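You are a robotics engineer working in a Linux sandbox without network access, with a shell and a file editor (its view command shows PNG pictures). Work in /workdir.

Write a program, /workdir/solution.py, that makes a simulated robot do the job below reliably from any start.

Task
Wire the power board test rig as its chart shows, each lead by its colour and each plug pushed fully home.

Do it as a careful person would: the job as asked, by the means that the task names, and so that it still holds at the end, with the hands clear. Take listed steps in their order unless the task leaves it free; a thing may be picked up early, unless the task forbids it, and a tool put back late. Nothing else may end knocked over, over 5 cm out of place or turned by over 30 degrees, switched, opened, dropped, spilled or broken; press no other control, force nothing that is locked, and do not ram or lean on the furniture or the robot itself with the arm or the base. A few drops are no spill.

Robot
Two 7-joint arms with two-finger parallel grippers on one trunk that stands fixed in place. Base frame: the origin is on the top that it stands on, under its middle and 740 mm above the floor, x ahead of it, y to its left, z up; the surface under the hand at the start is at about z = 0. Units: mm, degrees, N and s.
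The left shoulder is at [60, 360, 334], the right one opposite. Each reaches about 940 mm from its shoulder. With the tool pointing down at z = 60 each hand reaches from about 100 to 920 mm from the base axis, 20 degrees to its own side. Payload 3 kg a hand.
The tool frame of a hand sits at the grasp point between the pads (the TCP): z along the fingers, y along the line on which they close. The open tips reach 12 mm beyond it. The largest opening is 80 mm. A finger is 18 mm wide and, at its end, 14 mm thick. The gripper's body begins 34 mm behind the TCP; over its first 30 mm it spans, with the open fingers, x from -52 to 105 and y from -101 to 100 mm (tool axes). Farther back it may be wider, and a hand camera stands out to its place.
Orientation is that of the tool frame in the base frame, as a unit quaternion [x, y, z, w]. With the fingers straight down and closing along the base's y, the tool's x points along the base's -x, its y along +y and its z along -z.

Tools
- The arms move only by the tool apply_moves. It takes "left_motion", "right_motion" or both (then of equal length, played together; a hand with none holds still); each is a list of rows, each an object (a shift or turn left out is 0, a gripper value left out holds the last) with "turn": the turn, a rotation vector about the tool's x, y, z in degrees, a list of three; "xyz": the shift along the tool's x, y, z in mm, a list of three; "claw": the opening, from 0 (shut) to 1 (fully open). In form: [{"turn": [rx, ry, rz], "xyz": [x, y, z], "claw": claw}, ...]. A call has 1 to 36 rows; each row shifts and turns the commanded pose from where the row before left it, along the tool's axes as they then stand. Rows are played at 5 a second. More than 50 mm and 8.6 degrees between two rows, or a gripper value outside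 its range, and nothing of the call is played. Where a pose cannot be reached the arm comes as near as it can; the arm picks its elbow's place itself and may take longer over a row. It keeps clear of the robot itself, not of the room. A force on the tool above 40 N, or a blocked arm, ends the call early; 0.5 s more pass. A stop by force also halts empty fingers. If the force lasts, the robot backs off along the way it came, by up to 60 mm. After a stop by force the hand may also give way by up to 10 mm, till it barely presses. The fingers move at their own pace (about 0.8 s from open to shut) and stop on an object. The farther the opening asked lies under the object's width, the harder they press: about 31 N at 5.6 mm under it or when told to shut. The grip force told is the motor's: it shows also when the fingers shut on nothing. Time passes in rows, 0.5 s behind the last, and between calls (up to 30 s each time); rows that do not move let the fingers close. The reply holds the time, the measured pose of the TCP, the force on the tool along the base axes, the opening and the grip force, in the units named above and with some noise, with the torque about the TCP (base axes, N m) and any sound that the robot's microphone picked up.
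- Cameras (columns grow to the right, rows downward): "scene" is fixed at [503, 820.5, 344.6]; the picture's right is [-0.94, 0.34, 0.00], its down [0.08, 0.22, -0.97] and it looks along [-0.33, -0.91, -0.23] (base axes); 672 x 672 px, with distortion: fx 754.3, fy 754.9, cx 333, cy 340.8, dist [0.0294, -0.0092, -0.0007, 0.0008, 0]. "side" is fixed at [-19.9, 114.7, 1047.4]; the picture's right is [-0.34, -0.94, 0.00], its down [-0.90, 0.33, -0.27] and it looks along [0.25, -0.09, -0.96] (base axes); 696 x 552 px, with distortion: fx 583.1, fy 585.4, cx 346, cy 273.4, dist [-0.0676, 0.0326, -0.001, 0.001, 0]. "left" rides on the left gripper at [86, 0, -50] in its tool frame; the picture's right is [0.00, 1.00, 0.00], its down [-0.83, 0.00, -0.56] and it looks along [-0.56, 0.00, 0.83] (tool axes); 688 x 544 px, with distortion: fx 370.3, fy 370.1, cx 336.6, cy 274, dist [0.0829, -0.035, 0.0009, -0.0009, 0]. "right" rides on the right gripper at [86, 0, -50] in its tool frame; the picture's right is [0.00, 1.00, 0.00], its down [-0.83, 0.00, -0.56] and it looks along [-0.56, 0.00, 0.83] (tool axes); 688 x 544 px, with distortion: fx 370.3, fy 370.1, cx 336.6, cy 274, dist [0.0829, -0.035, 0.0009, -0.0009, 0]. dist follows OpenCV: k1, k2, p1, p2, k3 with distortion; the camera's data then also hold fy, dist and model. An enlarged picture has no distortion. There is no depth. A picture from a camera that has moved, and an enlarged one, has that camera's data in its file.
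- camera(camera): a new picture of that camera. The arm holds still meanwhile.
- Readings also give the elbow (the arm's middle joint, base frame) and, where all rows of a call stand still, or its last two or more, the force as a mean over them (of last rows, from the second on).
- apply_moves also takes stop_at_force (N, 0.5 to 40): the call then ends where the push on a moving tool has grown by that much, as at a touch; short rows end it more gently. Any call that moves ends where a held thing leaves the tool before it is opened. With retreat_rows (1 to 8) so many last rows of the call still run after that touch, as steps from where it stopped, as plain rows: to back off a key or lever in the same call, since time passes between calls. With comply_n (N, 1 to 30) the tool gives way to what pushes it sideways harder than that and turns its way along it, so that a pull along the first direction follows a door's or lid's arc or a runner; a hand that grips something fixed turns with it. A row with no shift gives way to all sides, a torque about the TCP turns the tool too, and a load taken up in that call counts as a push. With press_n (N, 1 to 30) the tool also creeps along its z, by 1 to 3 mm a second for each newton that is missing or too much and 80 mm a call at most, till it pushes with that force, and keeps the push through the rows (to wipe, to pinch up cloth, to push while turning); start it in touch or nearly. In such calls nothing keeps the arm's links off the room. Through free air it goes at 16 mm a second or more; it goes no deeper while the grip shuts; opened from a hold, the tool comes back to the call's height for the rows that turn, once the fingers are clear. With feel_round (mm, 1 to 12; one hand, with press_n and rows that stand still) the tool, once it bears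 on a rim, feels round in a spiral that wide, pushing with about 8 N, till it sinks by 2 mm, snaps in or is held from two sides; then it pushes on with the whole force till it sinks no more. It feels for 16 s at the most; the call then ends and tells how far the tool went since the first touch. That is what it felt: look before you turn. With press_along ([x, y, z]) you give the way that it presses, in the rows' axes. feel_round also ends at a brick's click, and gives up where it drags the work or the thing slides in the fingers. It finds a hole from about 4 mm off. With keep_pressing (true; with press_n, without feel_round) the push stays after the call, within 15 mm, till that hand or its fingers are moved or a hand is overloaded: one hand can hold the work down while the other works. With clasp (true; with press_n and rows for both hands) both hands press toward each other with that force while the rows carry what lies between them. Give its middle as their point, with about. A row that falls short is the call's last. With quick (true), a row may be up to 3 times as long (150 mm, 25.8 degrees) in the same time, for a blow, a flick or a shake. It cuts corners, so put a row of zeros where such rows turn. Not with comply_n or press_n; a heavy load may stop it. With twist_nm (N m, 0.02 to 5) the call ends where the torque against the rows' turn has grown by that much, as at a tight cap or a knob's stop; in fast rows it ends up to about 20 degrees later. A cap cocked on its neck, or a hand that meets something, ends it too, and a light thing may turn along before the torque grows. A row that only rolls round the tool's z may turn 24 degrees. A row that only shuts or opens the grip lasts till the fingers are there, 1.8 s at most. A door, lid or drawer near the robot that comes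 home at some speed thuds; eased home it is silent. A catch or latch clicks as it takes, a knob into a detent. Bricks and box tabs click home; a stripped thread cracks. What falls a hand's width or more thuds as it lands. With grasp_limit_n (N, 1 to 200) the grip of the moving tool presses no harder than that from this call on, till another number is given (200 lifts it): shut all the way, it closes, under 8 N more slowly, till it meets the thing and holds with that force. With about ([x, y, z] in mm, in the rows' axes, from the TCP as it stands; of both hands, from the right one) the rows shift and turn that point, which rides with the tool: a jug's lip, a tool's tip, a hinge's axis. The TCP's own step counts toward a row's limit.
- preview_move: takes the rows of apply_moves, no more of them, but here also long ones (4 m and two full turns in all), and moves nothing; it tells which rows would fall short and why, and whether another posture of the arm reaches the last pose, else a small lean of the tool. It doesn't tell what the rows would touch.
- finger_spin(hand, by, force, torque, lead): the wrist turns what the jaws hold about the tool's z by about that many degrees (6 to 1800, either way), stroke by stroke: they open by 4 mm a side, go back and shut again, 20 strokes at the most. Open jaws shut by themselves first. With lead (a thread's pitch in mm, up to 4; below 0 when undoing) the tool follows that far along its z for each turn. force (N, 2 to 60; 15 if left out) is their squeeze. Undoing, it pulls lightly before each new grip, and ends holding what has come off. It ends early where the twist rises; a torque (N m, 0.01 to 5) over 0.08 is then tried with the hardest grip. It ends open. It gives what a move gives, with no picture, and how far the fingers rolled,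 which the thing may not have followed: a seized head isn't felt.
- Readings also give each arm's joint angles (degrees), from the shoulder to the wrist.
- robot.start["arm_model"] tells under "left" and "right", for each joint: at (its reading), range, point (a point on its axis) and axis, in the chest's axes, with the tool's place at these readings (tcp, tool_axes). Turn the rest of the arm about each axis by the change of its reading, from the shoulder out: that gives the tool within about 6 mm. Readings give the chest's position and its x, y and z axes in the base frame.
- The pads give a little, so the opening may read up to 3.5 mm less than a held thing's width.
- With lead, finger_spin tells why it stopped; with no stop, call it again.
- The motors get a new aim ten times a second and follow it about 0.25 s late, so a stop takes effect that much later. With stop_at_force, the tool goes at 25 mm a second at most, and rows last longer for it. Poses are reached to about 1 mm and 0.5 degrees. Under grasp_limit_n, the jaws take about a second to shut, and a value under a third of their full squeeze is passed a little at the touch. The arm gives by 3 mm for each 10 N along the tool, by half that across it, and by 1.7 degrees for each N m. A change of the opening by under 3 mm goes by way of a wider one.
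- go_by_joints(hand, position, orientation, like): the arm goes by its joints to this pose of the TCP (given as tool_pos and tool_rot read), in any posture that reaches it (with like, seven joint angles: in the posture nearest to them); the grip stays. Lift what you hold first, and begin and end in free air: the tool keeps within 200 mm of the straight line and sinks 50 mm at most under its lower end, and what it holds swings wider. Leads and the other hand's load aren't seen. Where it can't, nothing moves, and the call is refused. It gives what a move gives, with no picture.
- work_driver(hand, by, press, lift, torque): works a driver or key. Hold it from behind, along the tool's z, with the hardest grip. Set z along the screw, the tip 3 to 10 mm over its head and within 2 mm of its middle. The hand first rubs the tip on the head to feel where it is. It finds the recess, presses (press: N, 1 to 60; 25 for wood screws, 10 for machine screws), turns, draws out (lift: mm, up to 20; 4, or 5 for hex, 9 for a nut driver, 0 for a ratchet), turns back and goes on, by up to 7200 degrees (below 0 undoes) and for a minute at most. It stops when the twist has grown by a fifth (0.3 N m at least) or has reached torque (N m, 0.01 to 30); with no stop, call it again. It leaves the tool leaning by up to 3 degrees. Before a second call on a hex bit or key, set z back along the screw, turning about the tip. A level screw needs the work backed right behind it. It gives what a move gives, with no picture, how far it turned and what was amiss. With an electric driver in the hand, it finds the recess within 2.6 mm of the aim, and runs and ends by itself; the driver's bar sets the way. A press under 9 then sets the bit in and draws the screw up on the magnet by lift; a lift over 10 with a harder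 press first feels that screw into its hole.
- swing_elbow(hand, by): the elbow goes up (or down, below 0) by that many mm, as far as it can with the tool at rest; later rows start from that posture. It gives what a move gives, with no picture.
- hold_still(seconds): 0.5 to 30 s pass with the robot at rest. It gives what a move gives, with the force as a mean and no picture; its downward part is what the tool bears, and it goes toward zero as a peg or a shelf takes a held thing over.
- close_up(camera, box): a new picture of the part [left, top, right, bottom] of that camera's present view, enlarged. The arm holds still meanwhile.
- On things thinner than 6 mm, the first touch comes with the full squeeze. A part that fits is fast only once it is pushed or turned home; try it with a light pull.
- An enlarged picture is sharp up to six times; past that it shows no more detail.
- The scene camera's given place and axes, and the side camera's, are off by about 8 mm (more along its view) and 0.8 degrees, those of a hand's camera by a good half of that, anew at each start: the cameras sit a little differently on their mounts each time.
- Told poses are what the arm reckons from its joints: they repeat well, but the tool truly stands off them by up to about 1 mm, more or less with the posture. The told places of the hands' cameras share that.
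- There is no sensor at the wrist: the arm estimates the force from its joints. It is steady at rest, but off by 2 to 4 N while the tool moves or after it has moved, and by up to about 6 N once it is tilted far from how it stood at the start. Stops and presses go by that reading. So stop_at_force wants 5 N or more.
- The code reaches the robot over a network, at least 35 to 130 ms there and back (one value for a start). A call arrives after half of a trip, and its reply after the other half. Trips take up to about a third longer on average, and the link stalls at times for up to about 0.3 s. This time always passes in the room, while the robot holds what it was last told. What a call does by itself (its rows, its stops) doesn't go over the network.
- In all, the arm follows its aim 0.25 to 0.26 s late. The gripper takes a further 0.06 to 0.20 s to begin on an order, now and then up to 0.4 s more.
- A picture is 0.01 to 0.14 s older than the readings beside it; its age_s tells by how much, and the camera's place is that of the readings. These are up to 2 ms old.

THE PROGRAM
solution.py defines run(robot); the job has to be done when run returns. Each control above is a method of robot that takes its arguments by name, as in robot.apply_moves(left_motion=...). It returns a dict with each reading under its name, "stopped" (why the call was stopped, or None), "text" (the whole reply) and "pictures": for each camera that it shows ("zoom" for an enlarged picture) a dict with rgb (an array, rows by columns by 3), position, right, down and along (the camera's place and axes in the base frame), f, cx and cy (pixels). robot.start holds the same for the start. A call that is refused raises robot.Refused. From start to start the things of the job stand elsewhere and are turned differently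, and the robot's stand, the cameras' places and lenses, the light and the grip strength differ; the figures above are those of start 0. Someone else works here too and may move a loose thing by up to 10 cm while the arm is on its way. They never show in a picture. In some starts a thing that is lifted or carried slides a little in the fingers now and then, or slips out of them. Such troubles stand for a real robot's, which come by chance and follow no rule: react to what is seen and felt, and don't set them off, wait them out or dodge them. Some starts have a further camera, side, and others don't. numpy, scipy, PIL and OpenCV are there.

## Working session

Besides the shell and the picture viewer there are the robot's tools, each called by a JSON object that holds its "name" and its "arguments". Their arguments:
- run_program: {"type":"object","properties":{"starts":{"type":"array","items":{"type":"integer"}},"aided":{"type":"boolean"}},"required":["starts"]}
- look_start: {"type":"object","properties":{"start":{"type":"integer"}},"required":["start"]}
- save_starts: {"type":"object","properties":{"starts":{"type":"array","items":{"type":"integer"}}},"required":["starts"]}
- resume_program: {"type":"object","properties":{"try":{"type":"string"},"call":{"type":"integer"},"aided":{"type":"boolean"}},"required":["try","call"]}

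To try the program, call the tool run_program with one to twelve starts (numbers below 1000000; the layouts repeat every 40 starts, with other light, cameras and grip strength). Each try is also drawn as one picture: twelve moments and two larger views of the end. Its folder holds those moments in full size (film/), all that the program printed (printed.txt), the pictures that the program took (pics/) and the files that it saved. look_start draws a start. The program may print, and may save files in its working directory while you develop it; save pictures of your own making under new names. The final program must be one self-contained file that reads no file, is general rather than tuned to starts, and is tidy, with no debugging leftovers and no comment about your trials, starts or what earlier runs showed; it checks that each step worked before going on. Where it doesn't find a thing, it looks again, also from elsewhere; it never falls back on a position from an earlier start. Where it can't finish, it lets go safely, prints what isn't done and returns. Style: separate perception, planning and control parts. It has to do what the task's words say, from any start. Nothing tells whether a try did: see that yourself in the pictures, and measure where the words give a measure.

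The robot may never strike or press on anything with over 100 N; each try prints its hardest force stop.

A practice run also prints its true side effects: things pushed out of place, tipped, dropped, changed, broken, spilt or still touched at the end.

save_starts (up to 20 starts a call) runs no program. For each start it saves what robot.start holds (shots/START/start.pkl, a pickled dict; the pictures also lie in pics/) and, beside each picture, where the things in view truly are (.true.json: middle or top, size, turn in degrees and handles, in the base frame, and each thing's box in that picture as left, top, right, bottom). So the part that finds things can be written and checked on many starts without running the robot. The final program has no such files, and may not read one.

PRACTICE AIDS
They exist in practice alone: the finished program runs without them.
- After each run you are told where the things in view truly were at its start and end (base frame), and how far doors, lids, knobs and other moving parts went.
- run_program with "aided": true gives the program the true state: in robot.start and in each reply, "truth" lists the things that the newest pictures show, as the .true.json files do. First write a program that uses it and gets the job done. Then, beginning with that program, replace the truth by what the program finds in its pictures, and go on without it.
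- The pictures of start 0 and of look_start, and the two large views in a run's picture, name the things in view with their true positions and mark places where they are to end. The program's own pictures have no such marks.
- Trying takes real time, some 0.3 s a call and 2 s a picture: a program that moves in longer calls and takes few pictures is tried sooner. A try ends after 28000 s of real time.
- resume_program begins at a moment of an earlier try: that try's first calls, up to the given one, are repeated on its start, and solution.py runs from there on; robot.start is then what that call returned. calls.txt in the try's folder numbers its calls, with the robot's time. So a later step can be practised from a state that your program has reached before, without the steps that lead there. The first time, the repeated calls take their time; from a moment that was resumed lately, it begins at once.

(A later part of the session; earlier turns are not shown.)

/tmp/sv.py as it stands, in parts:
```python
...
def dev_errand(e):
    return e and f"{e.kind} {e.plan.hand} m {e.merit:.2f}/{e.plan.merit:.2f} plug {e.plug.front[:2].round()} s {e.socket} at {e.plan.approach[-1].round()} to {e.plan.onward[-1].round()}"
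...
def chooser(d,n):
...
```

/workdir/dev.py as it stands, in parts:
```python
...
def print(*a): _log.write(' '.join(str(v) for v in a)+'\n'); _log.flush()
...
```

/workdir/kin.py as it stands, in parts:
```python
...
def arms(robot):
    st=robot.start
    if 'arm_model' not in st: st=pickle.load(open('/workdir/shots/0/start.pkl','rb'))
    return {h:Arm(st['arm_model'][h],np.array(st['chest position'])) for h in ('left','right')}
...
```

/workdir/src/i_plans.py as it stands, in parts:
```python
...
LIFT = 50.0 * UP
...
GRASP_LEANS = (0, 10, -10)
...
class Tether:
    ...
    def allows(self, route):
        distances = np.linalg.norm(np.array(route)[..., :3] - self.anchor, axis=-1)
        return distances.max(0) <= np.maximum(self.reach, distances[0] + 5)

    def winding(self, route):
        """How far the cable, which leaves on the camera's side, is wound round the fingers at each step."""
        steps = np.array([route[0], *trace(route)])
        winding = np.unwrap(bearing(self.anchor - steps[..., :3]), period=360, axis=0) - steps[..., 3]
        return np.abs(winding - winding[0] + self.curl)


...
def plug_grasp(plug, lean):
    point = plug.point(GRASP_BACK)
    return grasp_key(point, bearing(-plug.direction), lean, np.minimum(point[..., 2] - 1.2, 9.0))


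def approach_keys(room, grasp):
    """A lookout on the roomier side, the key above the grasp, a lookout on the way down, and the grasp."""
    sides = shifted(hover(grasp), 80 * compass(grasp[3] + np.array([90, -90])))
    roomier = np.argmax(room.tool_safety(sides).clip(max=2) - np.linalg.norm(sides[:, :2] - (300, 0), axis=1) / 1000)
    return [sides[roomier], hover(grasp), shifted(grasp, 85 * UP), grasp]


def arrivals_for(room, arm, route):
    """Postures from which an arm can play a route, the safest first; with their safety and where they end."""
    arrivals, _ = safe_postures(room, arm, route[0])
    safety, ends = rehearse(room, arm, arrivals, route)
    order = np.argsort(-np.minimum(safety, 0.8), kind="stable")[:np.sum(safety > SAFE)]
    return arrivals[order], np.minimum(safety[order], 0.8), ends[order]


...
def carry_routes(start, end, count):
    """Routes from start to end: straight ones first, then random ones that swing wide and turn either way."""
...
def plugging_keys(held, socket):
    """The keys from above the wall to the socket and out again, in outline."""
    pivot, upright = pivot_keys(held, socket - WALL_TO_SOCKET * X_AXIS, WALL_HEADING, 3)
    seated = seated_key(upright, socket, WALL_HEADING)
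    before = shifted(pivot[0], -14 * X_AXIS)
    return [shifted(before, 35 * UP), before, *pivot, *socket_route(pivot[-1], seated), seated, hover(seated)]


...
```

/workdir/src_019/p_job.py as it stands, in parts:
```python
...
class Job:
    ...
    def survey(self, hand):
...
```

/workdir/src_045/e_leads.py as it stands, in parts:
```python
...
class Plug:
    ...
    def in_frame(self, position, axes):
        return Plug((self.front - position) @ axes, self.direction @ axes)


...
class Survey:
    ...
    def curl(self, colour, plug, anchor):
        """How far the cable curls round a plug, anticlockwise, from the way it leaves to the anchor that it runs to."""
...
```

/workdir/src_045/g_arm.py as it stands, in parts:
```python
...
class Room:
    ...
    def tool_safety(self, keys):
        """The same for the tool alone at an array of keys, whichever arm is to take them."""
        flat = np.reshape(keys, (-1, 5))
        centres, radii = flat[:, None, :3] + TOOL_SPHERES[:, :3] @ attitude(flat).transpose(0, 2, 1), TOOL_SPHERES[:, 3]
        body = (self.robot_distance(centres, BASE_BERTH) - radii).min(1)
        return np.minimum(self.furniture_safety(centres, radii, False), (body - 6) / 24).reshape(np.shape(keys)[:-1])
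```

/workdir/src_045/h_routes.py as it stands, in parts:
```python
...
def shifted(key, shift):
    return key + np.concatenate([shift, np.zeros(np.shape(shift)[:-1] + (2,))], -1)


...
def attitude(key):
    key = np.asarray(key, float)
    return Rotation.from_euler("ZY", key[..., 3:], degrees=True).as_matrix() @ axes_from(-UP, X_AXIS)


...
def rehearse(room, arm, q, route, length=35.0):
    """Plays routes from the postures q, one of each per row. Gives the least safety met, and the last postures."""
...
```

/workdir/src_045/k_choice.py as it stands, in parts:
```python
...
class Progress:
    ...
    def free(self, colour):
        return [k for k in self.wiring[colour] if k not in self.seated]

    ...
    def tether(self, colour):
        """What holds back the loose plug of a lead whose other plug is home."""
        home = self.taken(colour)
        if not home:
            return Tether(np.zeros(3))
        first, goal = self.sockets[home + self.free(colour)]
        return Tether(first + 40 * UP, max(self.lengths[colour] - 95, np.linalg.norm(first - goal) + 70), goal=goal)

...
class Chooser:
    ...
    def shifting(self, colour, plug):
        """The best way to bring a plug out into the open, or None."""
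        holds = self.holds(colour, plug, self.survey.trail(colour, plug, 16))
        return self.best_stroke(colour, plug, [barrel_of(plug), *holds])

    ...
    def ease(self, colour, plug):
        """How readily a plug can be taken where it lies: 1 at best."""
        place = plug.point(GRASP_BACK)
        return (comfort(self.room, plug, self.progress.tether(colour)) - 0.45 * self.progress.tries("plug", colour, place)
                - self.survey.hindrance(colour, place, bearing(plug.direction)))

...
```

```bash
cd /workdir; cat src/g_arm.py src/h_routes.py
```

```text
# ======================================================================================
# Planning
# ======================================================================================

# ---- The arms and the room -----------------------------------------------------------

# Spheres (x, y, z, radius) in the tool frame that cover the wrist, the hand and its camera.
WRIST_SPHERES = [(0, 0, -242, 52), (0, 0, -197, 50), (0, 0, -160, 46), (0, 0, -125, 46), (0, 62, -122, 30)]
HAND_SPHERES = ([(0, y, -78, 30) for y in (-75, -38, 0, 38, 75)]
                + [(x, y, -43, 9) for x in (-12, 12) for y in np.linspace(-93, 93, 11)]
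                + [(-47, y, z, 6) for y in (-11, 11) for z in (-50, -76)]
                + [(89, 0, -66, 19), (58, 0, -80, 10)])
FINGER_SPHERES = [(x, side * y, z, 3) for x in (-6, 6) for side in (-1, 1) for y, z in ((19, 2), (29, -27))]
HAND_CORNERS = np.array([(0, -100, -50), (0, 100, -50), (-52, 0, -60), (105, 0, -66)], float)
TOOL_SPHERES = np.array(WRIST_SPHERES + HAND_SPHERES + FINGER_SPHERES, float)
SHOULDER, UPPER_ARM, FOREARM, WRIST = slice(0, 2), slice(0, 5), slice(7, 11), slice(13, 20)     # of Arm.spheres
HAND = slice(-len(HAND_SPHERES + FINGER_SPHERES), None)
BASE_BERTH = 27.0                               # the robot keeps each arm this much farther from the other's base


class Arm:
    """Kinematics of one arm. Postures q come in arrays with one row of joint angles each."""

    def __init__(self, name, start):
        model, chest, chest_axes = start["arm_model"][name], start["chest position"], np.array(start["chest axes"])
        self.name = name
        self.limits = np.array(model["range"], float)
        self.reference = np.array(model["at"], float)
        self.points = np.array(model["point"]) @ chest_axes + chest
        self.axes = unit(np.array(model["axis"]) @ chest_axes)
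        self.tcp = np.array(model["tcp"]) @ chest_axes + chest
        self.tool = Rotation.from_matrix((np.array(model["tool_axes"]) @ chest_axes).T).as_matrix()
        self.skew = np.array([np.cross(np.eye(3), axis) for axis in self.axes])

    def frames(self, q):
        """The tool's place and axes, and each joint's point and axis."""
        angle = np.radians(np.atleast_2d(q) - self.reference)[..., None, None]
        joints = np.eye(3) + np.sin(angle) * self.skew + (1 - np.cos(angle)) * (self.skew @ self.skew)
        turned = np.broadcast_to(np.eye(3), (len(angle), 3, 3))
        shift = np.zeros((len(angle), 3))
        points, axes = [], []
        for j in range(7):
            points.append(turned @ self.points[j] + shift)
            axes.append(turned @ self.axes[j])
            turned = turned @ joints[:, j]
            shift = points[-1] - turned @ self.points[j]
        return turned @ self.tcp + shift, turned @ self.tool, np.stack(points, 1), np.stack(axes, 1)

    def solve(self, q, position, axes=None, steps=4):
        """Moves the joints as little as possible to a tool pose, as the robot's own control does.

        Without axes only the place is held. Also returns what is left of the error, in mm.
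        """
        lever = 300.0
        q = np.array(np.atleast_2d(q), float)
        for _ in range(steps):
            at, tool, points, joint_axes = self.frames(q)
            error = (position - at) / lever
            jacobian = np.cross(joint_axes, at[:, None] - points) / lever
            if axes is not None:
                twist = Rotation.from_matrix(axes @ tool.transpose(0, 2, 1)).as_rotvec()
                error = np.concatenate([error, twist], 1)
                jacobian = np.concatenate([jacobian, joint_axes], 2)
            normal = jacobian.transpose(0, 2, 1) @ jacobian + 1e-4 * np.eye(error.shape[1])
            change = (jacobian @ np.linalg.solve(normal, error[..., None]))[..., 0]
            change *= np.minimum(1, 0.5 / np.maximum(np.abs(change).max(1, keepdims=True), 1e-9))
            q = np.clip(q + np.degrees(change), *self.limits.T)
        return q, np.linalg.norm(error, axis=1) * lever

    def postures(self, position, axes, tries=120):
        """A spread of the ordinary postures that reach a tool pose: none with the shoulder turned over."""
        seeds = np.random.default_rng(0).uniform((-90, -30, -90, 100, -150, -10, -190), (90, 60, 90, 165, 150, 110, 100),
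                                                 (tries, 7))
        q, error = self.solve(seeds, position, axes, steps=22)
        q = q[(error < 0.5) & np.all(np.abs(q[:, :3]) < (125, 75, 125), 1)]
        return q[np.unique(np.round(q / 14), axis=0, return_index=True)[1]]

    def joint_margin(self, q):
        return np.minimum(q - self.limits[:, 0], self.limits[:, 1] - q).min(-1)

    def base_distance(self, points):
        foot = self.points[0] * (1, 1, 0)
        return reduce(np.minimum, [segment_distance(points, foot, self.points[0]) - 66,
                                   segment_distance(points, foot - 95 * X_AXIS + 50 * UP, foot) - 74,
                                   box_distance(points, foot - (160, 97, 50), foot + (40, 97, 30))])

    def spheres(self, q):
        at, tool, points, axes = self.frames(q)
        shoulder, elbow, wrist = points[:, 1], points[:, 3], points[:, 5]
        forearm = axes[:, 4] * np.sign(np.sum(axes[:, 4] * (wrist - elbow), 1))[:, None]
        links = [(shoulder + k * axes[:, 1], 62) for k in (-60, 60)]
        links += [(shoulder + k * (points[:, 2] - shoulder), 62) for k in (0.35, 0.6, 0.85)]
        links += [(elbow + k * axes[:, 3], 58) for k in (-50, 50)]
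        links += [(wrist - k * forearm, 60) for k in (370, 300, 230)]
        links += [(wrist - k * forearm + side * axes[:, 5], 38) for k, side in ((170, 60), (115, 78), (65, 85))]
        links += [(wrist + 65 * axes[:, 5], 55), (wrist, 55)]
        centres = np.concatenate([np.stack([centre for centre, _ in links], 1),
                                  at[:, None] + TOOL_SPHERES[:, :3] @ tool.transpose(0, 2, 1)], 1)
        return centres, np.concatenate([[radius for _, radius in links], TOOL_SPHERES[:, 3]])


def box_distance(points, low, high):
    x, y, z = (np.maximum(low[k] - points[..., k], points[..., k] - high[k]) for k in range(3))
    outside = np.sqrt(np.maximum(x, 0) ** 2 + np.maximum(y, 0) ** 2 + np.maximum(z, 0) ** 2)
    return outside + np.minimum(np.maximum(np.maximum(x, y), z), 0)


def segment_distance(points, start, end):
    offset, span = points - np.asarray(start, float), np.subtract(end, start, dtype=float)
    along = np.clip(offset @ span / (span @ span), 0, 1)
    return np.sqrt((offset - along[..., None] * span) ** 2 @ np.ones(3))


def trunk_distance(points):
    """The distance to the robot's trunk, with its bracket and its camera post."""
    return reduce(np.minimum, [segment_distance(points, (0, 0, -50), (0, 0, 20)) - 62,
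                               box_distance(points, (-106, -28, 60), (88, 28, 117)),
                               segment_distance(points, (-9, 0, 107), (-200, 0, 1020)) - 25])


def sphere_gaps(centres, radii, other_centres, other_radii):
    """For each sphere, the gap to the nearest of the others."""
    square = (np.sum(centres ** 2, -1)[..., None] + np.sum(other_centres ** 2, -1)[..., None, :]
              - 2 * centres @ np.swapaxes(other_centres, -1, -2))
    return (np.sqrt(np.maximum(square, 0)) - other_radii).min(-1) - radii


class Room:
    """What the arms must keep clear of. The rig's parts are placed from its sockets."""

    def __init__(self, arms):
        self.arms = arms
        self.resting = {}                       # each arm's posture while the other one works
        self.plugged = []                       # the sockets that hold a plug
        self.row_x, self.left_y, self.right_y = 300.0, 400.0, -230.0    # a wide berth till the rig is seen

    def place_rig(self, sockets):
        self.row_x, self.left_y, self.right_y = sockets[:, 0].mean(), sockets[:, 1].max() + 33, sockets[:, 1].min() - 31

    @property
    def front_x(self):
        return self.row_x - 19

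    def case_distance(self, points):
        return box_distance(points, (self.front_x, self.right_y, -99), (self.row_x + 108, self.left_y, PANEL_Z))

    def furniture_distance(self, points, in_transit):
        x, z = points[..., 0] - self.row_x, points[..., 2]
        displays = np.maximum(
            box_distance(points, (self.row_x + 55, self.right_y, 0), (self.row_x + 108, self.left_y, 100)),
            (55 - x) * 0.84 + (z - PANEL_Z) * 0.54)
        chart = np.maximum((122 - x) * 0.955 + z * 0.296, z - 275)
        gaps = [z, self.case_distance(points), displays, chart, 320 - x, points[..., 1] - (self.right_y - 290)]
        for socket in self.plugged:
            gaps.append(segment_distance(points, socket, socket + 34 * UP) - PLUG_RADIUS)
        if in_transit:
            gaps.append(z - ARCH_TOP)
        return reduce(np.minimum, gaps)

    def robot_distance(self, points, berth=0.0):
        bases = [arm.base_distance(points) - berth for arm in self.arms.values()]
        return reduce(np.minimum, bases, trunk_distance(points))

    def solid_distance(self, points):
        """The distance to the fixed things that can hide a part of the table."""
        return np.minimum(self.case_distance(points), self.robot_distance(points))

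    def robot_gaps(self, arm, centres, radii):
        """Each sphere's gap to the trunk, to both arms' bases, to the other arm and to its own arm."""
        other = self.arms[other_hand(arm.name)]
        other_centres, other_radii = other.spheres(self.resting[other.name])
        gaps = reduce(np.minimum, [trunk_distance(centres) - radii, other.base_distance(centres) - radii - BASE_BERTH,
                                   sphere_gaps(centres, radii, other_centres[0], other_radii) - 10])
        gaps[:, FOREARM.start:] = np.minimum(gaps, arm.base_distance(centres) - radii)[:, FOREARM.start:]
        for part, own in ((slice(WRIST.start, None), UPPER_ARM), (HAND, slice(FOREARM.start, WRIST.start))):
            gaps[:, part] = np.minimum(gaps[:, part], sphere_gaps(centres[:, part], radii[part],
                                                                  centres[:, own], radii[own]))
        return gaps

    def furniture_safety(self, centres, radii, in_transit):
        wanted = np.full(len(radii), 30.0)
        wanted[HAND] = 20.0 if in_transit else 6.0
        return ((self.furniture_distance(centres, in_transit) - radii) / wanted).min(1)

    def safety(self, arm, q, in_transit=False):
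        """1 where a posture has ample room in every respect, down to 0 at a touch or a joint's limit."""
        q = np.atleast_2d(q)
        centres, radii = arm.spheres(q)
        body = self.robot_gaps(arm, centres, radii).min(1)
        inside = -box_distance(centres[:, -1], (-100, -600, -100), (700, 600, 650))
        furniture = self.furniture_safety(centres[:, SHOULDER.stop:], radii[SHOULDER.stop:], in_transit)
        return np.min([furniture, (body - 6) / 24, inside / 30, arm.joint_margin(q) / 10, np.ones(len(q))], 0)

    def tool_safety(self, keys):
        """The same for the tool alone at an array of keys, whichever arm is to take them."""
        flat = np.reshape(keys, (-1, 5))
        centres, radii = flat[:, None, :3] + TOOL_SPHERES[:, :3] @ attitude(flat).transpose(0, 2, 1), TOOL_SPHERES[:, 3]
        body = (self.robot_distance(centres, BASE_BERTH) - radii).min(1)
        return np.minimum(self.furniture_safety(centres, radii, False), (body - 6) / 24).reshape(np.shape(keys)[:-1])


# ---- Routes --------------------------------------------------------------------------
# A tool pose is written as a key: x, y, z, heading, lean. The heading is the compass direction
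# of the hand's camera side. With a lean over 0 that side is low and the fingers point away from it.

SAFE, PASSABLE = 0.35, 0.1                      # the least safety of a route: as planned, and after a closer look
HOVER_Z = ARCH_TOP + 35


def key_at(position, heading, lean):
    x, y, z = np.moveaxis(np.asarray(position, float), -1, 0)
    return np.stack(np.broadcast_arrays(x, y, z, heading, lean), -1)


def shifted(key, shift):
    return key + np.concatenate([shift, np.zeros(np.shape(shift)[:-1] + (2,))], -1)


def hover(key):
    """The key straight above, clear of all cables. The hand comes and goes that way, so that it hooks none."""
    return shifted(key, np.multiply.outer(HOVER_Z - key[..., 2], UP))


def attitude(key):
    key = np.asarray(key, float)
    return Rotation.from_euler("ZY", key[..., 3:], degrees=True).as_matrix() @ axes_from(-UP, X_AXIS)


def trace(route, length=30.0, angle=7.5):
    """Splits a route (keys along the first axis, possibly in batches) into short steps."""
    steps = []
    for start, end in zip(route[:-1], route[1:]):
        change = end - start
        count = max(np.linalg.norm(change[..., :3], axis=-1).max(initial=0) / length,
                    np.linalg.norm(change[..., 3:], axis=-1).max(initial=0) / angle)
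        count = max(1, int(np.ceil(count)))
        steps += [start + change * k / count for k in range(1, count + 1)]
    return steps


def rehearse(room, arm, q, route, length=35.0):
    """Plays routes from the postures q, one of each per row. Gives the least safety met, and the last postures."""
    q = np.array(np.atleast_2d(q), float)
    route = [np.broadcast_to(key, (len(q), 5)) for key in route]
    least = np.ones(len(q))
    for key in trace(route, length, length / 4):
        alive = np.flatnonzero(least > 0)
        if not len(alive):
            break
        moved, error = arm.solve(q[alive], key[alive, :3], attitude(key[alive]), steps=3)
        swing = np.abs(moved - q[alive]).max(1)
        least[alive] = np.min([least[alive], room.safety(arm, moved), (45 - swing) / 15, 2 - error], 0)
        q[alive] = moved
    return least, q


def roomy_steps(room, arm, start, change):
    """The steps of a change of key that an arm has room for from where it is, with its fingers clear of the ground."""
    def headroom(key):
        return key[2] - (25 if key[0] < room.front_x - 28 else PANEL_Z + 27)

    steps, q = [start], room.resting[arm.name]
    needed = min(SAFE, room.safety(arm, q)[0] - 0.05)
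    for key in trace([start, start + change], 5.0, 4.0):
        safety, q = rehearse(room, arm, q, [steps[-1], key])
        if safety[0] < needed or headroom(key) < min(0, headroom(start) - 0.1):
            break
        steps.append(key)
    return steps[1:]


def safe_postures(room, arm, key, in_transit=True):
    """Postures at a key, with their safety; those that are like the arm's present one come first."""
    present = room.resting[arm.name]
    nearest, error = arm.solve(present, key[:3], attitude(key), steps=20)
    q = np.concatenate([nearest[error < 0.5], arm.postures(key[:3], attitude(key))])
    if not len(q):
        return q, np.zeros(0)
    safety = room.safety(arm, q, in_transit)
    order = np.argsort(np.abs(q - present).sum(1) / 600 - safety)
    order = order[safety[order] > SAFE]
    return q[order], safety[order]


def find_way(room, arm, goal, wanted):
    """Postures through which the empty hand can go to the goal with the wanted safety, or None."""
    start = room.resting[arm.name]
    needed = min(wanted, room.safety(arm, goal, True)[0] - 0.1)
    lacks = {aloft: max(0.0, needed + 0.1 - room.safety(arm, start, aloft)[0]) for aloft in (True, False)}

    def clear(a, b):
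        """A start that lacks room is put up with, but less and less as the arm leaves it."""
        q = np.linspace(a, b, 2 + int(np.abs(b - a).max() / 4))
        grace = np.clip(1.2 - np.abs(q - start).max(1) / 40, 0, 1)
        return all(np.all(room.safety(arm, q, aloft) >= needed - grace * lack)
                   for aloft, lack in lacks.items() if aloft or lacks[True] > 0)

    if clear(start, goal):
        return [goal]
    random = np.random.default_rng(0)
    trees = ([(start, None)], [(goal, None)])
    for attempt in range(1500):
        grown, other = trees[attempt % 2], trees[1 - attempt % 2]
        aim = start + (goal - start) * random.random(7) + random.normal(0, 15 + attempt / 25, 7)
        parent = min(grown, key=lambda node: np.sum((node[0] - aim) ** 2))
        aim = parent[0] + (aim - parent[0]) * min(1, 60 / np.abs(aim - parent[0]).max())
        if not clear(parent[0], aim):
            continue
        grown.append((aim, parent))
        mate = min(other, key=lambda node: np.sum((node[0] - aim) ** 2))
        if clear(aim, mate[0]):
            way = branch(grown[-1])[::-1] + branch(mate)
            return shortened(way if attempt % 2 == 0 else way[::-1], clear)[1:]
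    return None


def branch(node):
    return [node[0]] + (branch(node[1]) if node[1] else [])


def shortened(way, clear):
    for far in range(len(way) - 1, 0, -1):
        if far == 1 or clear(way[0], way[far]):
            return [way[0]] + shortened(way[far:], clear)
    return way


def viewpoint(target, heading, lean, distance):
    """The key from which the hand's camera looks at a target."""
    axes = attitude(key_at(target, heading, lean))
    return key_at(target - axes @ (CAMERA_AT + distance * CAMERA_AXES[:, 2]), heading, lean)
```

```bash
cd /workdir; cat t29.py sv.py; cat src/e_leads.py
```

```text
from sv import *
np.set_printoptions(precision=0,suppress=True,linewidth=200)
for a in sys.argv[1:]:
    d,n,c=a.split(':'); ch,s=chooser(d,int(n)); e=ch.plugging(c); print(a,dev_errand(e))
    if e: print('   brush',brushing(ch.room,[k[None] for k in e.plan.onward]))
    for p in ch.loose[c]: print('   ease %.2f'%ch.ease(c,p),p.front)
"offline: redo the choice made after a checkpoint:  sv.py RUN CHECKPOINT [v]"
from load import *
import re
def pk(f): return pickle.load(open(f,'rb'))
def dev_errand(e):
    return e and f"{e.kind} {e.plan.hand} m {e.merit:.2f}/{e.plan.merit:.2f} plug {e.plug.front[:2].round()} s {e.socket} at {e.plan.approach[-1].round()} to {e.plan.onward[-1].round()}"
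def checkpoints(d): return [int(l.split()[1]) for l in open(f'runs/{d}/log.txt') if l.startswith('CHECKPOINT')]
def chooser(d,n):
    S=pk(f'runs/{d}/state{n}.pkl'); room=parked_room(); vars(room).update({k:v for k,v in S['_room'].items() if k!='resting'})
    pr=Progress(None,None); vars(pr).update(S['progress']); cams=[]; on=False
    for l in open(f'runs/{d}/log.txt'):
        if l.startswith('CHECKPOINT'): on=int(l.split()[1])==n
        if l.startswith('DO'): on=False
        m=re.match(r'  #(\d+) camera (left|right)',l)
        if m and on: cams.append((int(m[1]),m[2]))
    V=[View(pk(f'runs/{d}/p{k}.pkl')['pictures'][h],S['_hands'][h]['mount']) for k,h in cams]
    grid=level_grid((-70,room.front_x-2),(-470,450),PLUG_RADIUS,MAP_STEP)
    sights=[Sight(v,grid,room.solid_distance) for v in V]
    return Chooser(room,pr,Survey(sights)),sights
def topview(sights):
    g=level_grid((0,440),(-430,430),PLUG_RADIUS,MAP_STEP)
    w=[s.view.shows(g)*~s.view.behind_fingers(g)/np.linalg.norm(g-s.view.position,axis=-1)+1e-9/np.linalg.norm(g-s.view.position,axis=-1) for s in sights]
    return np.choose(np.argmax(w,0)[...,None],[s.view.sample(g) for s in sights]).astype(np.uint8)[::-1,::-1]
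if __name__=='__main__':
    from mont import mont
    d=sys.argv[1]; ims=[]; C=checkpoints(d); names=[]
    for n in map(int,sys.argv[2:]):
        n=max(c for c in C if c<=n); ch,sights=chooser(d,n); ims.append(topview(sights)); names.append(n)
        c=max(ch.loose,key=ch.urgency)
        print(n,c,*['(%d,%d,%d comfort %.2f hind %.2f)'%(*p.front[:2],bearing(p.direction),comfort(ch.room,p,ch.progress.tether(c)),ch.survey.hindrance(c,p.point(GRASP_BACK),bearing(p.direction))) for p in ch.loose[c]],'tether %.0f'%ch.progress.tether(c).reach)
        print('    P',dev_errand(ch.plugging(c))); print('    N',dev_errand(ch.next_errand()))
    mont(ims,2,'v/a.png',labels=names)


# ---- Leads ---------------------------------------------------------------------------

MAP_STEP = 1.25


@dataclass
class Plug:
    """A plug's pose: the middle of its barrel's front face, and the way its pin points."""
    front: np.ndarray
    direction: np.ndarray

    def point(self, back):
        return self.front - np.asarray(back)[..., None] * self.direction

    def in_frame(self, position, axes):
        return Plug((self.front - position) @ axes, self.direction @ axes)


class Sight:
    """What a view shows of the leads, in the picture and on a level grid.

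    solid tells for points how far they are from the things that can hide the table.
    """

    def __init__(self, view, grid, solid):
        self.view, self.grid = view, grid
        coarse = grid[::3, ::3]
        clear = view.shows(coarse) & ~view.behind_fingers(coarse)
        for share in np.array([0, 15, 36, 60, 85, 110, 150, 200, 250, 300]) / (view.position[2] - grid[0, 0, 2]):
            if share < 0.9:
                clear &= solid(coarse + share * (view.position - coarse)) > 1
        self.clear = np.kron(clear, np.ones((3, 3), bool))[:grid.shape[0], :grid.shape[1]]
        neutral = np.median(view.sample(coarse)[clear] if clear.any() else view.image.reshape(-1, 3), 0)
        distance = np.linalg.norm(view.position - grid.mean((0, 1)))
        self.shares = colour_shares(view.image, neutral, 30 * view.focal[0] / min(distance, 1.2 * view.position[2]))
        self.maps = {colour: self.sample(colour, grid) * self.clear for colour in COLOURS}
        self.darkness = -np.log(view.image.mean(-1) + 5)

    def sample(self, colour, points):
        return self.view.sample(points, np.ascontiguousarray(self.shares[..., COLOURS.index(colour)]))


def patch_means(flat, cells, headings, along, across):
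    """For each cell and heading, a map's mean over a patch: a range along the heading, and one on both sides of it."""
    ahead, aside = np.meshgrid(np.arange(along[0], along[1] + 0.1, 2.5), np.arange(across[0], across[1] + 0.1, 1.5))
    offsets = np.concatenate([ahead + 1j * aside, ahead - 1j * aside]).ravel() / MAP_STEP
    offsets = np.exp(1j * np.radians(headings))[..., None] * offsets
    padded = np.pad(flat, 50)
    steps = np.round(offsets.real).astype(int) * padded.shape[1] + np.round(offsets.imag).astype(int)
    return padded.ravel()[((cells + 50) @ (padded.shape[1], 1))[:, None, None] + steps].mean(-1)


def spaced(places, scores, least, spacing):
    """Indices of the places that score over least, the best first and none within spacing of a better one."""
    chosen = []
    for index in np.argsort(-scores)[:np.sum(scores > least)]:
        if not chosen or np.linalg.norm(places[chosen] - places[index], axis=1).min() > spacing:
            chosen.append(index)
    return chosen


def spot_plugs(sights, colour):
    """Whatever looks like a plug of that colour lying on the sights' grids, the likeliest first."""
    pattern = [((-12.5, 12.5), (1, 4), 1), ((-15, 15), (8.5, 11.5), -1), ((17, 32), (1, 4), -0.8), ((-27, -17), (1, 1), 0.3)]
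    headings = np.arange(0, 360, 10)
    places, scores = [], []
    for sight in sights:
        flat = sight.maps[colour]
        cells = np.argwhere(cv2.blur(flat, (7, 7)) > 0.55)[::2]
        places.append(sight.grid[tuple(cells.T)])
        scores.append(sum(weight * patch_means(flat, cells, headings, *patch) for *patch, weight in pattern))
    places, scores = np.concatenate(places), np.concatenate(scores)
    directions = compass(headings[scores.argmax(1)])
    return [Plug(places[k] + BARREL_LENGTH / 2 * directions[k], directions[k])
            for k in spaced(places, scores.max(1), 0.75, 32)]


def outline_contrast(sight, colour, plug, gap):
    """How well the outline of a barrel in that pose lies on an edge of that colour, from 0 to 1."""
    ray = unit(plug.point(BARREL_LENGTH / 2) - sight.view.position)
    side = unit(np.cross(plug.direction, ray))
    far = np.cross(side, plug.direction) * -np.sign(plug.direction @ ray)
    ahead = unit(plug.direction - ray * (plug.direction @ ray))
    stations = plug.point(np.linspace(2, 25, 12))
    angles = np.radians([-55, -45, -35, 35, 45, 55])[:, None]
    rim = plug.front + PLUG_RADIUS * (np.cos(angles) * far + np.sin(angles) * side)
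    edge = np.concatenate([stations + PLUG_RADIUS * side, stations - PLUG_RADIUS * side, rim])
    outward = np.repeat([side, -side, ahead], [len(stations), len(stations), len(rim)], 0)
    points = edge + np.linspace(-gap, gap, 6)[:, None, None] * outward
    shares = sight.sample(colour, points)
    steps = shares[:3] - shares[3:]
    if colour == "black":                       # a shadow passes for black too, but it has no sharp edge
        darkness = sight.view.sample(points, sight.darkness)
        steps = shares[:3].mean(0) * np.tanh(3 * (darkness[:3] - darkness[3:]).mean(0))
    return np.mean(steps)


def fit_plug(sights, colour, guess):
    """The pose near guess that best fits sights from several places, and how well it fits in the first one.

    A plug is taken to lie flat on the table unless it fits clearly better raised or tilted.
    """
    def posed(change):
        x, y, swing, rise, tilt = np.append(change, (0, 0))[:5]
        direction = compass(bearing(guess.direction) + 3 * swing) * np.cos(tilt / 20) + UP * np.sin(tilt / 20)
        return Plug(middle + (x, y, 0) + rise * towards / towards[2] + direction * BARREL_LENGTH / 2, direction)

    def misfit(change, gap):
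        plug = posed(change)
        sunk = max(0.0, PLUG_RADIUS - plug.point([0, BARREL_LENGTH])[:, 2].min())
        return 0.1 * sunk - np.mean([outline_contrast(sight, colour, plug, gap) for sight in sights])

    def refined(change):
        for gap in (4.0, 2.0, 1.0):
            simplex = change + gap / 2 * np.vstack([np.zeros(len(change)), np.eye(len(change))])
            options = {"initial_simplex": simplex, "xatol": 0.05, "fatol": 1e-3}
            change = minimize(misfit, change, (gap,), "Nelder-Mead", options=options).x
        return change

    middle = np.append(guess.point(BARREL_LENGTH / 2)[:2], PLUG_RADIUS)
    towards = sights[0].view.position - middle
    flat = refined(np.zeros(3))
    free = refined(min((np.array([0, 0, 0, rise, 0.0]) for rise in range(0, 50, 4)), key=lambda start: misfit(start, 5.0)))
    plug = posed(free if misfit(free, 1.5) < misfit(flat, 1.5) - 0.12 else flat)
    return plug, outline_contrast(sights[0], colour, plug, 2.0)


@dataclass
class Rod:
    """A short, straight piece of a lead: a part of its cable, or a barrel."""
    middle: np.ndarray
    heading: float
    radius: float


def barrel_of(plug):
    return Rod(plug.point(14), bearing(plug.direction), PLUG_RADIUS)


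def fit_rod(sights, colour, guess):
    """The rod near guess, at any height, on which the sights agree; and how clearly they show it."""
    aside, height, swing = (values.ravel() for values in np.meshgrid(
        np.arange(-18.0, 19), np.arange(guess.radius, 55, 2.5), np.arange(-24, 25, 8)))
    across = compass(guess.heading + 90)
    middles = guess.middle * (1, 1, 0) + aside[:, None] * across + height[:, None] * UP
    line = middles[:, None] + np.linspace(-10, 10, 7)[:, None] * compass(guess.heading + swing)[:, None]

    def share(sight, offset):
        return np.mean([sight.sample(colour, line + side * offset * across) for side in (-1, 1)], (0, 2))

    clearness = np.min([share(sight, guess.radius - 1.2) - share(sight, guess.radius + 2.5) for sight in sights], 0)
    best = np.argmax(clearness - (np.abs(aside) + height) / 400)
    return Rod(middles[best], guess.heading + swing[best], guess.radius), clearness[best]


class Survey:
    """Where the leads lie, from sights that share a grid."""

    def __init__(self, sights):
        self.grid = sights[0].grid
        nearness = [sight.clear / np.linalg.norm(self.grid - sight.view.position, axis=-1) for sight in sights]
        best = np.argmax(nearness, 0)
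        self.maps = {colour: np.choose(best, [sight.maps[colour] for sight in sights]) for colour in COLOURS}
        self.plugs = {colour: spot_plugs(sights, colour) for colour in COLOURS}

    def cells(self, points):
        cells = np.round((points - self.grid[0, 0])[..., :2] / MAP_STEP).astype(int)
        return np.clip(cells, 0, np.array(self.grid.shape[:2]) - 1)

    def hindrance(self, colour, places, headings):
        """How much other leads are in the way of fingers that take hold at places: 0 is not at all, 1 is badly."""
        others = np.max([flat for other, flat in self.maps.items() if other != colour], 0)
        cells, headings = self.cells(np.reshape(places, (-1, 3))), np.reshape(headings, (-1, 1))
        between, under = (patch_means(others, cells, headings, (-10, 10), across)[:, 0] for across in ((0, 8), (9, 22)))
        return (5 * between + 2.5 * under).reshape(np.shape(places)[:-1])

    def trail(self, colour, plug, bridge):
        """The part of a colour's map that hangs together with a plug, over gaps of up to bridge mm."""
        shown = self.maps[colour] > 0.45
        parts = ndimage.label(ndimage.distance_transform_edt(~shown) <= bridge / 2 / MAP_STEP, np.ones((3, 3)))[0]
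        return shown & (parts == parts[tuple(self.cells(plug.point(BARREL_LENGTH / 2)))])

    def lies_on_top(self, colour, plugs):
        """Whether the cable shows unbroken from one plug to the other, so that no lead lies across it."""
        return bool(self.trail(colour, plugs[0], 0)[tuple(self.cells(plugs[1].point(BARREL_LENGTH / 2)))])

    def curl(self, colour, plug, anchor):
        """How far the cable curls round a plug, anticlockwise, from the way it leaves to the anchor that it runs to."""
        middle, leaves = plug.point(BARREL_LENGTH / 2), bearing(-plug.direction)
        offsets = self.grid[self.trail(colour, plug, 16)] - middle
        angles = wrapped(bearing(offsets[np.linalg.norm(offsets, axis=1) > 25]) - leaves)
        curl = wrapped(bearing(anchor - middle) - leaves)
        short_way, long_way = (len(np.unique(angles[side * curl * angles > 30 * abs(curl)] // 15)) for side in (1, -1))
        return curl - 360 * np.sign(curl) * (abs(curl) > 75 and long_way > short_way + 1)

    def cable_holds(self, colour, shown):
        """The places, in a part of a colour's map, where the cable runs straight and alone."""
        flat, cells, headings = self.maps[colour], np.argwhere(shown), np.arange(0, 180, 10)
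        scores = (patch_means(flat, cells, headings, (-10, 10), (0.5, 0.5))
                  - patch_means(flat, cells, headings, (-10, 10), (4.5, 6))
                  - 2 * patch_means(flat, cells, headings, (-10, 10), (7.5, 20)))
        places = self.grid[tuple(cells.T)]
        return [Rod(np.append(places[k, :2], CABLE_RADIUS), headings[scores[k].argmax()], CABLE_RADIUS)
                for k in spaced(places, scores.max(1), 0.45, 18)]


# ---- A plug in its socket ------------------------------------------------------------

def collar_brightness(view, middle):
    """How bright the metal collar round a socket's hole shows, as a share of white. A plug hides it."""
    rim = middle + np.arange(2.0, 4.1, 0.5)[:, None, None] * circle_directions(24)
    return np.percentile(view.sample(rim).min(-1).max(0), 25) / np.percentile(view.image.max(-1), 90)


def plug_gap(view, socket):
    """How far a plug stands proud of its socket in an enlarged, slanting view, or None if there is no plug.

    Also gives how clearly the view shows this, from 0 to 1.
    """
    image = np.log(cv2.GaussianBlur(view.image, (0, 0), 1.0) + 12)

    def edge(points, across):
        steps = view.sample(points + across, image) - view.sample(points - across, image)
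        return np.tanh(2 * np.linalg.norm(steps, axis=-1)).mean(-1)

    def arcs(first, last):
        """Directions from the socket's axis, by their angle to either side of the camera."""
        return compass(bearing(view.position - socket) + np.outer(np.linspace(first, last, 15), (1, -1)).ravel())

    ring, foot, flanks, shoulders = arcs(4, 120), arcs(2, 65), arcs(90, 90), arcs(105, 140)
    middles = socket + level_grid((-5, 5.1), (-5, 5.1), 0, 0.2).reshape(-1, 1, 3)
    ring_edges = edge(middles + RING_RADIUS * ring, 0.35 * ring)
    middle, radius = middles[None, ring_edges.argmax()], PLUG_RADIUS - 0.2
    barrel = edge(middle + np.linspace(12, 26, len(flanks))[:, None] * UP + radius * flanks, flanks)[0]
    presence = barrel - collar_brightness(view, middle) - 0.2
    clearness = min(ring_edges.max(), 0.7 + abs(presence))
    if presence < 0:
        return None, clearness
    gaps = np.arange(-0.6, PIN_LENGTH, 0.2)
    fronts = middle + gaps[:, None, None] * UP
    fits = (edge(fronts + radius * foot, 0.5 * UP) - gaps / 100
            + 0.7 * edge(fronts + (BARREL_LENGTH - 1.6) * UP + radius * shoulders, 0.5 * UP))
    return gaps[fits.argmax()], clearness
```

```bash
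cd /workdir; cat src/m_control.py dev.py e2.py
```

```text
# ======================================================================================
# Control
# ======================================================================================

class Setback(Exception):
    """A step did not work out; the job takes stock and tries again."""


def attempt(step, *arguments):
    """Gives what a step gives, or None after a setback."""
    try:
        return step(*arguments)
    except Setback as setback:
        print(f"Setback: {setback}.")
        return None


class Link:
    """The robot's controls, with its latest readings."""

    def __init__(self, robot):
        self.robot = robot
        self.readings = dict(robot.start)
        self.heard_pop = False                  # the sound of a plug that leaves its socket

    def call(self, control, **arguments):
        try:
            reply = getattr(self.robot, control)(**arguments)
        except self.robot.Refused as refusal:
            raise Setback(f"{control} was refused: {refusal}") from refusal
        self.readings.update(reply)
        self.heard_pop |= "pop" in str(reply.get("heard"))
        return reply


class Hand:
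    """One arm with its gripper and its camera."""

    def __init__(self, link, room, name):
        self.link, self.room, self.name = link, room, name
        self.arm = room.arms[name]
        self.mount = np.zeros(6)                # how its camera is off
        self.sockets = None                     # the sockets' places, as this arm reckons them
        room.resting[name] = self.reading("joint angles")

    def reading(self, what):
        return np.array(self.link.readings[f"{self.name}_{what}"], float)

    @property
    def position(self):
        return self.reading("tool_pos")

    @property
    def axes(self):
        return Rotation.from_quat(self.reading("tool_rot")).as_matrix()

    @property
    def key(self):
        axes = self.axes
        heading = bearing(axes[:, 1]) + 90
        return key_at(self.position, heading, np.degrees(np.arctan2(-axes[:, 2] @ compass(heading), -axes[2, 2])))

    @property
    def opening(self):
        return float(self.reading("opening"))

    def call(self, control, **arguments):
        reply = self.link.call(control, **arguments)
        self.room.resting[self.name] = self.reading("joint angles")
        return reply

    def play(self, rows, **options):
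        """Plays rows till one is stopped; gives the last reply."""
        for first in range(0, len(rows), 36):
            reply = self.call("apply_moves", **{f"{self.name}_motion": rows[first:first + 36]}, **options)
            if reply["stopped"]:
                break
        return reply

    def key_near(self, other):
        """The hand's key, with its heading written as near to that of another key as can be."""
        key = self.key
        key[3] = other[3] + wrapped(key[3] - other[3])
        return key

    def rows_along(self, route, length):
        position, axes = self.position, self.axes
        rows = []
        for key in trace([self.key_near(route[0]), *route], length):
            turned = Rotation.from_matrix(axes.T @ attitude(key)).as_rotvec(degrees=True)
            rows.append({"xyz": (axes.T @ (key[:3] - position)).tolist(), "turn": turned.tolist()})
            position, axes = key[:3], attitude(key)
        return rows

    def follow(self, *route, length=30.0, **options):
        """Takes the tool through the keys of a route, and makes sure that it got to the end."""
        reply = self.play(self.rows_along(route, length), **options)
        if reply["stopped"]:
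            raise Setback(f"the {self.name} hand was {reply['stopped']}")
        if np.linalg.norm(self.position - route[-1][:3]) > 8:
            raise Setback(f"the {self.name} hand fell short of its aim")

    def has_room(self, *route):
        """Whether there is room for a route that was worked out from a closer look."""
        route = [self.key_near(route[0]), *route]
        return rehearse(self.room, self.arm, self.room.resting[self.name], route, 10.0)[0][0] > PASSABLE

    def try_to_follow(self, *route, length, force):
        """Goes along a route till the hand meets that force; tells whether it got to the end."""
        return not self.play(self.rows_along(route, length), stop_at_force=force)["stopped"]

    def nudge(self, change, force):
        """Changes the hand's key as far as there is room; tells whether it did so without meeting that force."""
        steps = roomy_steps(self.room, self.arm, self.key, np.array(change, float))
        return len(steps) < 2 or self.try_to_follow(steps[-1], length=12, force=force)

    def travel(self, goal):
        """Takes the empty hand to a posture through free air."""
        way = find_way(self.room, self.arm, goal, 0.8) or find_way(self.room, self.arm, goal, 0.5)
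        if way is None:
            raise Setback(f"the {self.name} arm finds no way")
        for stop in way:
            start = self.room.resting[self.name]
            count = int(np.ceil(np.abs(stop - start).max() / 70))
            for q in np.linspace(start, stop, count + 1)[1:]:
                at, tool = self.arm.frames(q)[:2]
                reply = self.call("go_by_joints", hand=self.name, position=at[0].tolist(), like=q.tolist(),
                                  orientation=Rotation.from_matrix(tool[0]).as_quat().tolist())
                if reply["stopped"]:
                    raise Setback(f"the {self.name} hand was {reply['stopped']}")

    def travel_to(self, key):
        postures, _ = safe_postures(self.room, self.arm, key)
        if not len(postures):
            raise Setback(f"the {self.name} arm has no safe posture at {key.round()}")
        self.travel(postures[0])

    def open_to(self, width):
        self.play([{"claw": width / 80}])

    def grip(self, force):
        self.play([{"claw": 0.0}, {}], grasp_limit_n=force)

    def look(self):
        self.call("hold_still", seconds=0.5)    # the arm settles, and a picture is a little older than its pose
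        return View(self.link.call("camera", camera=self.name)["pictures"][self.name], self.mount)

    def look_enlarged(self, pixel):
        box = np.round([*(pixel - (60, 48)), *(pixel + (60, 48))]).astype(int).tolist()
        return View(self.link.call("close_up", camera=self.name, box=box)["pictures"]["zoom"], self.mount)

# ---- development only
import builtins, pickle, time as _time, os, traceback
np.set_printoptions(precision=1, suppress=True, linewidth=200)
_log=open('log.txt','a')
def print(*a): _log.write(' '.join(str(v) for v in a)+'\n'); _log.flush()
_G=globals(); _J=[]
def wrap(owner,name):
    def deco(f):
        old=getattr(owner,name) if owner else _G[name]
        new=lambda *a,**k: f(old,*a,**k)
        if owner: setattr(owner,name,new)
        else: _G[name]=new
    return deco
@wrap(Arm,'__init__')
def _(old,self,name,st):
    old(self,name,st if 'arm_model' in st else pickle.load(open('/workdir/shots/0/start.pkl','rb')))
@wrap(Link,'call')
def _(old,self,control,**k):
    self.n=getattr(self,'n',0)+1
    o=old(self,control,**k)
    h=k.get('hand') or k.get('camera') or ('left' if 'left_motion' in k else 'right')
    if control in('camera','close_up'):
        pickle.dump({a:b for a,b in o.items() if a in('pictures','truth')},open('p%d.pkl'%self.n,'wb'))
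        print('  #%d'%self.n,control,h); return o
    ex={a:b for a,b in k.items() if a in('stop_at_force','press_n','feel_round','grasp_limit_n')}
    print('  #%d'%self.n,control[:5],h[0],len(k.get(h+'_motion',[])),ex or '',o[h+'_tool_pos'],'q',np.round(o[h+'_joint angles']).astype(int),'F',o[h+'_ft_force'],'w',o[h+'_opening'],o.get('heard',''),(o['stopped'] or '')[:90],'t',o['clock'])
    if o.get('heard') and 'snap' not in str(o['heard']): print('HEARD',self.n,o['heard'])
    if o['stopped'] and 'stop_at_force' not in k and 'press_n' not in k: print('STOP',self.n,o['stopped'][:100])
    return o
@wrap(None,'attempt')
def _(old,step,*a):
    try: return step(*a)
    except Setback as e:
        tb=[f.name for f in traceback.extract_tb(e.__traceback__) if f.name not in('_','<lambda>','next_round','carry_out','follow')]
        print('SETBACK',_J[0].link.n,'>'.join(tb),e)
def true_plugs(o,c):
    T=o.get('truth',[]); T=T if isinstance(T,list) else T['things']
    return [t for t in T if t['name']==c+' banana plug']
@wrap(None,'fit_plug')
def _(old,sights,colour,guess):
    plug,q=old(sights,colour,guess); T=true_plugs(_J[0].link.readings,colour); e=''
    if T:
        t=min(T,key=lambda t:np.linalg.norm(t['centre']-plug.point(7))); e=plug.point(7)-t['centre'],round(float((bearing(plug.direction)-t['yaw'])%180-90),1),t['tilt']
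    print('fit',plug.front,plug.direction*100,'%.2f'%q,e); return plug,q
@wrap(None,'fit_rod')
def _(old,sights,colour,guess):
    r,q=old(sights,colour,guess); print('rod',r.middle,int(r.heading),r.middle-guess.middle,'%.2f'%q); return r,q
@wrap(None,'touch_wall')
def _(old,hand,held,wall):
    h=old(hand,held,wall); print('slid %.1f'%((h.front-held.front)@held.direction)); return h
@wrap(None,'find_hole')
def _(old,hand,held,socket):
    seated=seated_key(held,socket,hand.key[3]); r='fail'
    try: old(hand,held,socket); r='ok'
    finally: print('insert',hand.position-seated[:3],r)
@wrap(None,'push_home')
def _(old,hand,socket):
    old(hand,socket); print('push',hand.position-socket-28*UP)
@wrap(None,'plug_gap')
def _(old,view,socket):
    r=old(view,socket); pickle.dump((vars(view),socket),open('c%d.pkl'%_J[0].link.n,'wb')); print('gap',_J[0].link.n,socket[1].round(),r[0] if r[0] is None else '%.1f'%r[0],'%.2f'%r[1],[t['centre'][2] for t in _J[0].link.readings.get('truth',[]) if 'banana' in t['name'] and np.linalg.norm(t['centre'][:2]-socket[:2])<7]); return r
@wrap(Hand,'has_room')
def _(old,self,*route):
    r=old(self,*route)
    if not r: print('noroom',route[1].round(),self.room.resting[self.name].round())
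    return r
def dev_errand(e):
    return e and f"{e.kind} {e.plan.hand} m {e.merit:.2f}/{e.plan.merit:.2f} plug {e.plug.front[:2].round()} s {e.socket} at {e.plan.approach[-1].round()} to {e.plan.onward[-1].round()}"
@wrap(Chooser,'errand_for')
def _(old,self,colour):
    e=old(self,colour); print(colour,'urg %.2f'%self.urgency(colour),[(p.front[:2].round().tolist(),int(bearing(p.direction))) for p in self.loose[colour]],dev_errand(e)); return e
@wrap(Job,'carry_out')
def _(old,self,errand):
    print('DO',self.link.n,errand.colour,dev_errand(errand)); return old(self,errand)
@wrap(Job,'next_round')
def _(old,job):
    st={k:v for k,v in vars(job).items() if k not in('link','room','hands')}
    st['_hands']={h:{k:v for k,v in vars(hand).items() if k not in('link','room','arm')} for h,hand in job.hands.items()}
    st['_room']={k:v for k,v in vars(job.room).items() if k not in('arms',)}
    st['progress']=vars(job.progress)
    pickle.dump(st,open('state%d.pkl'%job.link.n,'wb')); print('CHECKPOINT',job.link.n,sorted(job.progress.seated),'t',job.link.readings['clock'],'cpu %.0f'%_time.process_time())
    return old(job)
@wrap(Job,'get_ready')
def _(old,job):
    _J.append(job)
    if not RESUME: return old(job)
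    run,n=RESUME
    st=pickle.load(open(f'/workdir/runs/{run}/state{n}.pkl','rb')); job.link.n=n
    for h,v in st.pop('_hands').items(): vars(job.hands[h]).update(v)
    vars(job.room).update({k:v for k,v in st.pop('_room').items() if k!='resting'}); job.progress=Progress(None,None); vars(job.progress).update(st.pop('progress')); vars(job).update(st)
    for h in job.hands.values():
        if h.position[2]<235: withdraw(h)
@wrap(None,'run')
def _(old,robot):
    try: old(robot)
    except Exception: print(traceback.format_exc()); builtins.print('EXC',traceback.format_exc().splitlines()[-1])
MOST_ROUNDS=40
```

```bash
cd /workdir; cat > t31.py <<'E'
from sv import *
np.set_printoptions(precision=1,suppress=True,linewidth=200)
d,n,c=sys.argv[1].split(':'); ch,s=chooser(d,int(n)); room=ch.room
plug=ch.loose[c][0]; k=ch.progress.free(c)[0]; socket=ch.progress.sockets[k]
t=ch.progress.tether(c); t.curl=ch.survey.curl(c,plug,t.anchor); print(plug,socket,t)
for lean in GRASP_LEANS:
    grasp=plug_grasp(plug,lean); print('lean',lean,grasp,room.tool_safety(grasp))
    approach, lifted = approach_keys(room, grasp), shifted(grasp, LIFT)
    onward = plugging_keys(plug.in_frame(grasp[:3], attitude(grasp)), socket)
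    for arm in room.arms.values():
        arrivals, safety, ends = arrivals_for(room, arm, [*approach, lifted])
        print(arm.name,len(arrivals),safety[:5]); print(ends[:5].round())
        if len(ends):
            route=carry_routes(lifted,onward[0],150); w=t.winding(route)
            idx=np.arange(150)%min(7,len(ends))
            sf,_=rehearse(room,arm,ends[idx],route); sf2,_=rehearse(room,arm,ends[idx],route+[route[-1]+key-onward[0] for key in onward[1:]])
            for par in (0,1): print('  turn',route[-1][par,3]-lifted[3],'wind',w[-1][par].round(),w.max(0)[par::2].min().round(),'allows',t.allows(route)[par::2].sum(),'safe carry %.2f all %.2f'%(sf[par::2].max(),sf2[par::2].max()))
print(ch.ease(c,plug)); print(dev_errand(ch.shifting(c,plug)))
E
python3 t31.py 045_start44:353:green; grep -n 'green urg' runs/045_start44/log.txt | sed -n 4,14p | cut -c1-200
```

```text
Plug(front=array([ 232.4, -170.2,    5.5]), direction=array([-0.2,  1. ,  0. ])) [ 308.2 -284.7   42.4] Tether(anchor=array([ 308.2, -169.5,   82.3]), reach=np.float64(227.22259726598628), curl=np.float64(91.9677068477194), goal=array([ 308.2, -284.7,   42.4]))
lean 0 [ 236.3 -192.4   13.2  -80.     0. ] -2.923542810767804
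left 0 []
[]
right 0 []
[]
lean 10 [ 236.6 -194.    14.6  -80.    10. ] -1.1943645976369093
left 0 []
[]
right 0 []
[]
lean -10 [ 236.  -190.8   14.6  -80.   -10. ] -3.267242998705438
left 0 []
[]
right 0 []
[]
-0.32095946073532106
rake left m -0.16/-0.16 plug [ 232. -170.] s None at [ 253. -184.   15.  180.   10.] to [ 214. -184.   15.  180.   10.]
368:green urg 1.71 [([234.0, 140.0], 20), ([194.0, -123.0], -69)] plug right m 0.43/0.25 plug [234. 140.] s 7 at [ 214.  133.   15. -160.  -10.] to [ 240. -169.   72. -180.  -20.]
419:green urg 3.00 [([232.0, -170.0], 100)] rake left m -0.16/-0.16 plug [ 232. -170.] s None at [ 253. -184.   15.  180.   10.] to [ 214. -184.   15.  180.   10.]
445:green urg 3.00 [([232.0, -169.0], 100)] rake left m -0.18/-0.18 plug [ 232. -169.] s None at [ 253. -183.   15.  180.   10.] to [ 234. -183.   15.  180.   10.]
471:green urg 3.00 [([232.0, -169.0], 100)] rake left m -0.18/-0.18 plug [ 232. -169.] s None at [ 253. -183.   15.  180.   10.] to [ 234. -183.   15.  180.   10.]
494:green urg 3.00 [([232.0, -166.0], 100)] rake left m -0.15/-0.15 plug [ 232. -166.] s None at [ 253. -180.   15.  180.   10.] to [ 214. -180.   15.  180.   10.]
527:green urg 3.00 [([232.0, -168.0], 100)] rake left m -0.16/-0.16 plug [ 232. -168.] s None at [ 253. -182.   15.  180.   10.] to [ 214. -182.   15.  180.   10.]
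556:green urg 3.00 [([232.0, -168.0], 100)] rake left m -0.18/-0.18 plug [ 232. -168.] s None at [ 253. -182.   15.  180.   10.] to [ 234. -182.   15.  180.   10.]
658:green urg 3.00 [([232.0, -170.0], 100)] rake left m -0.12/-0.12 plug [ 232. -170.] s None at [ 253. -184.   15.  180.   10.] to [ 214. -184.   15.  180.   10.]
680:green urg 3.00 [([232.0, -170.0], 100)] rake left m -0.14/-0.14 plug [ 232. -170.] s None at [ 253. -184.   15.  180.   10.] to [ 214. -184.   15.  180.   10.]
752:green urg 0.88 [([284.0, 187.0], 80), ([246.0, 103.0], 160)] drag right m 0.77/0.77 plug [246. 103.] s None at [257.  99.  14. 340. -15.] to [184. -27.  20. 340. -15.]
777:green urg 1.58 [([192.0, 197.0], -19), ([154.0, 169.0], -170)] drag right m 0.84/0.84 plug [192. 197.] s None at [178. 202.  12. -20.   0.] to [192. 123.  18. -20.   0.]
```

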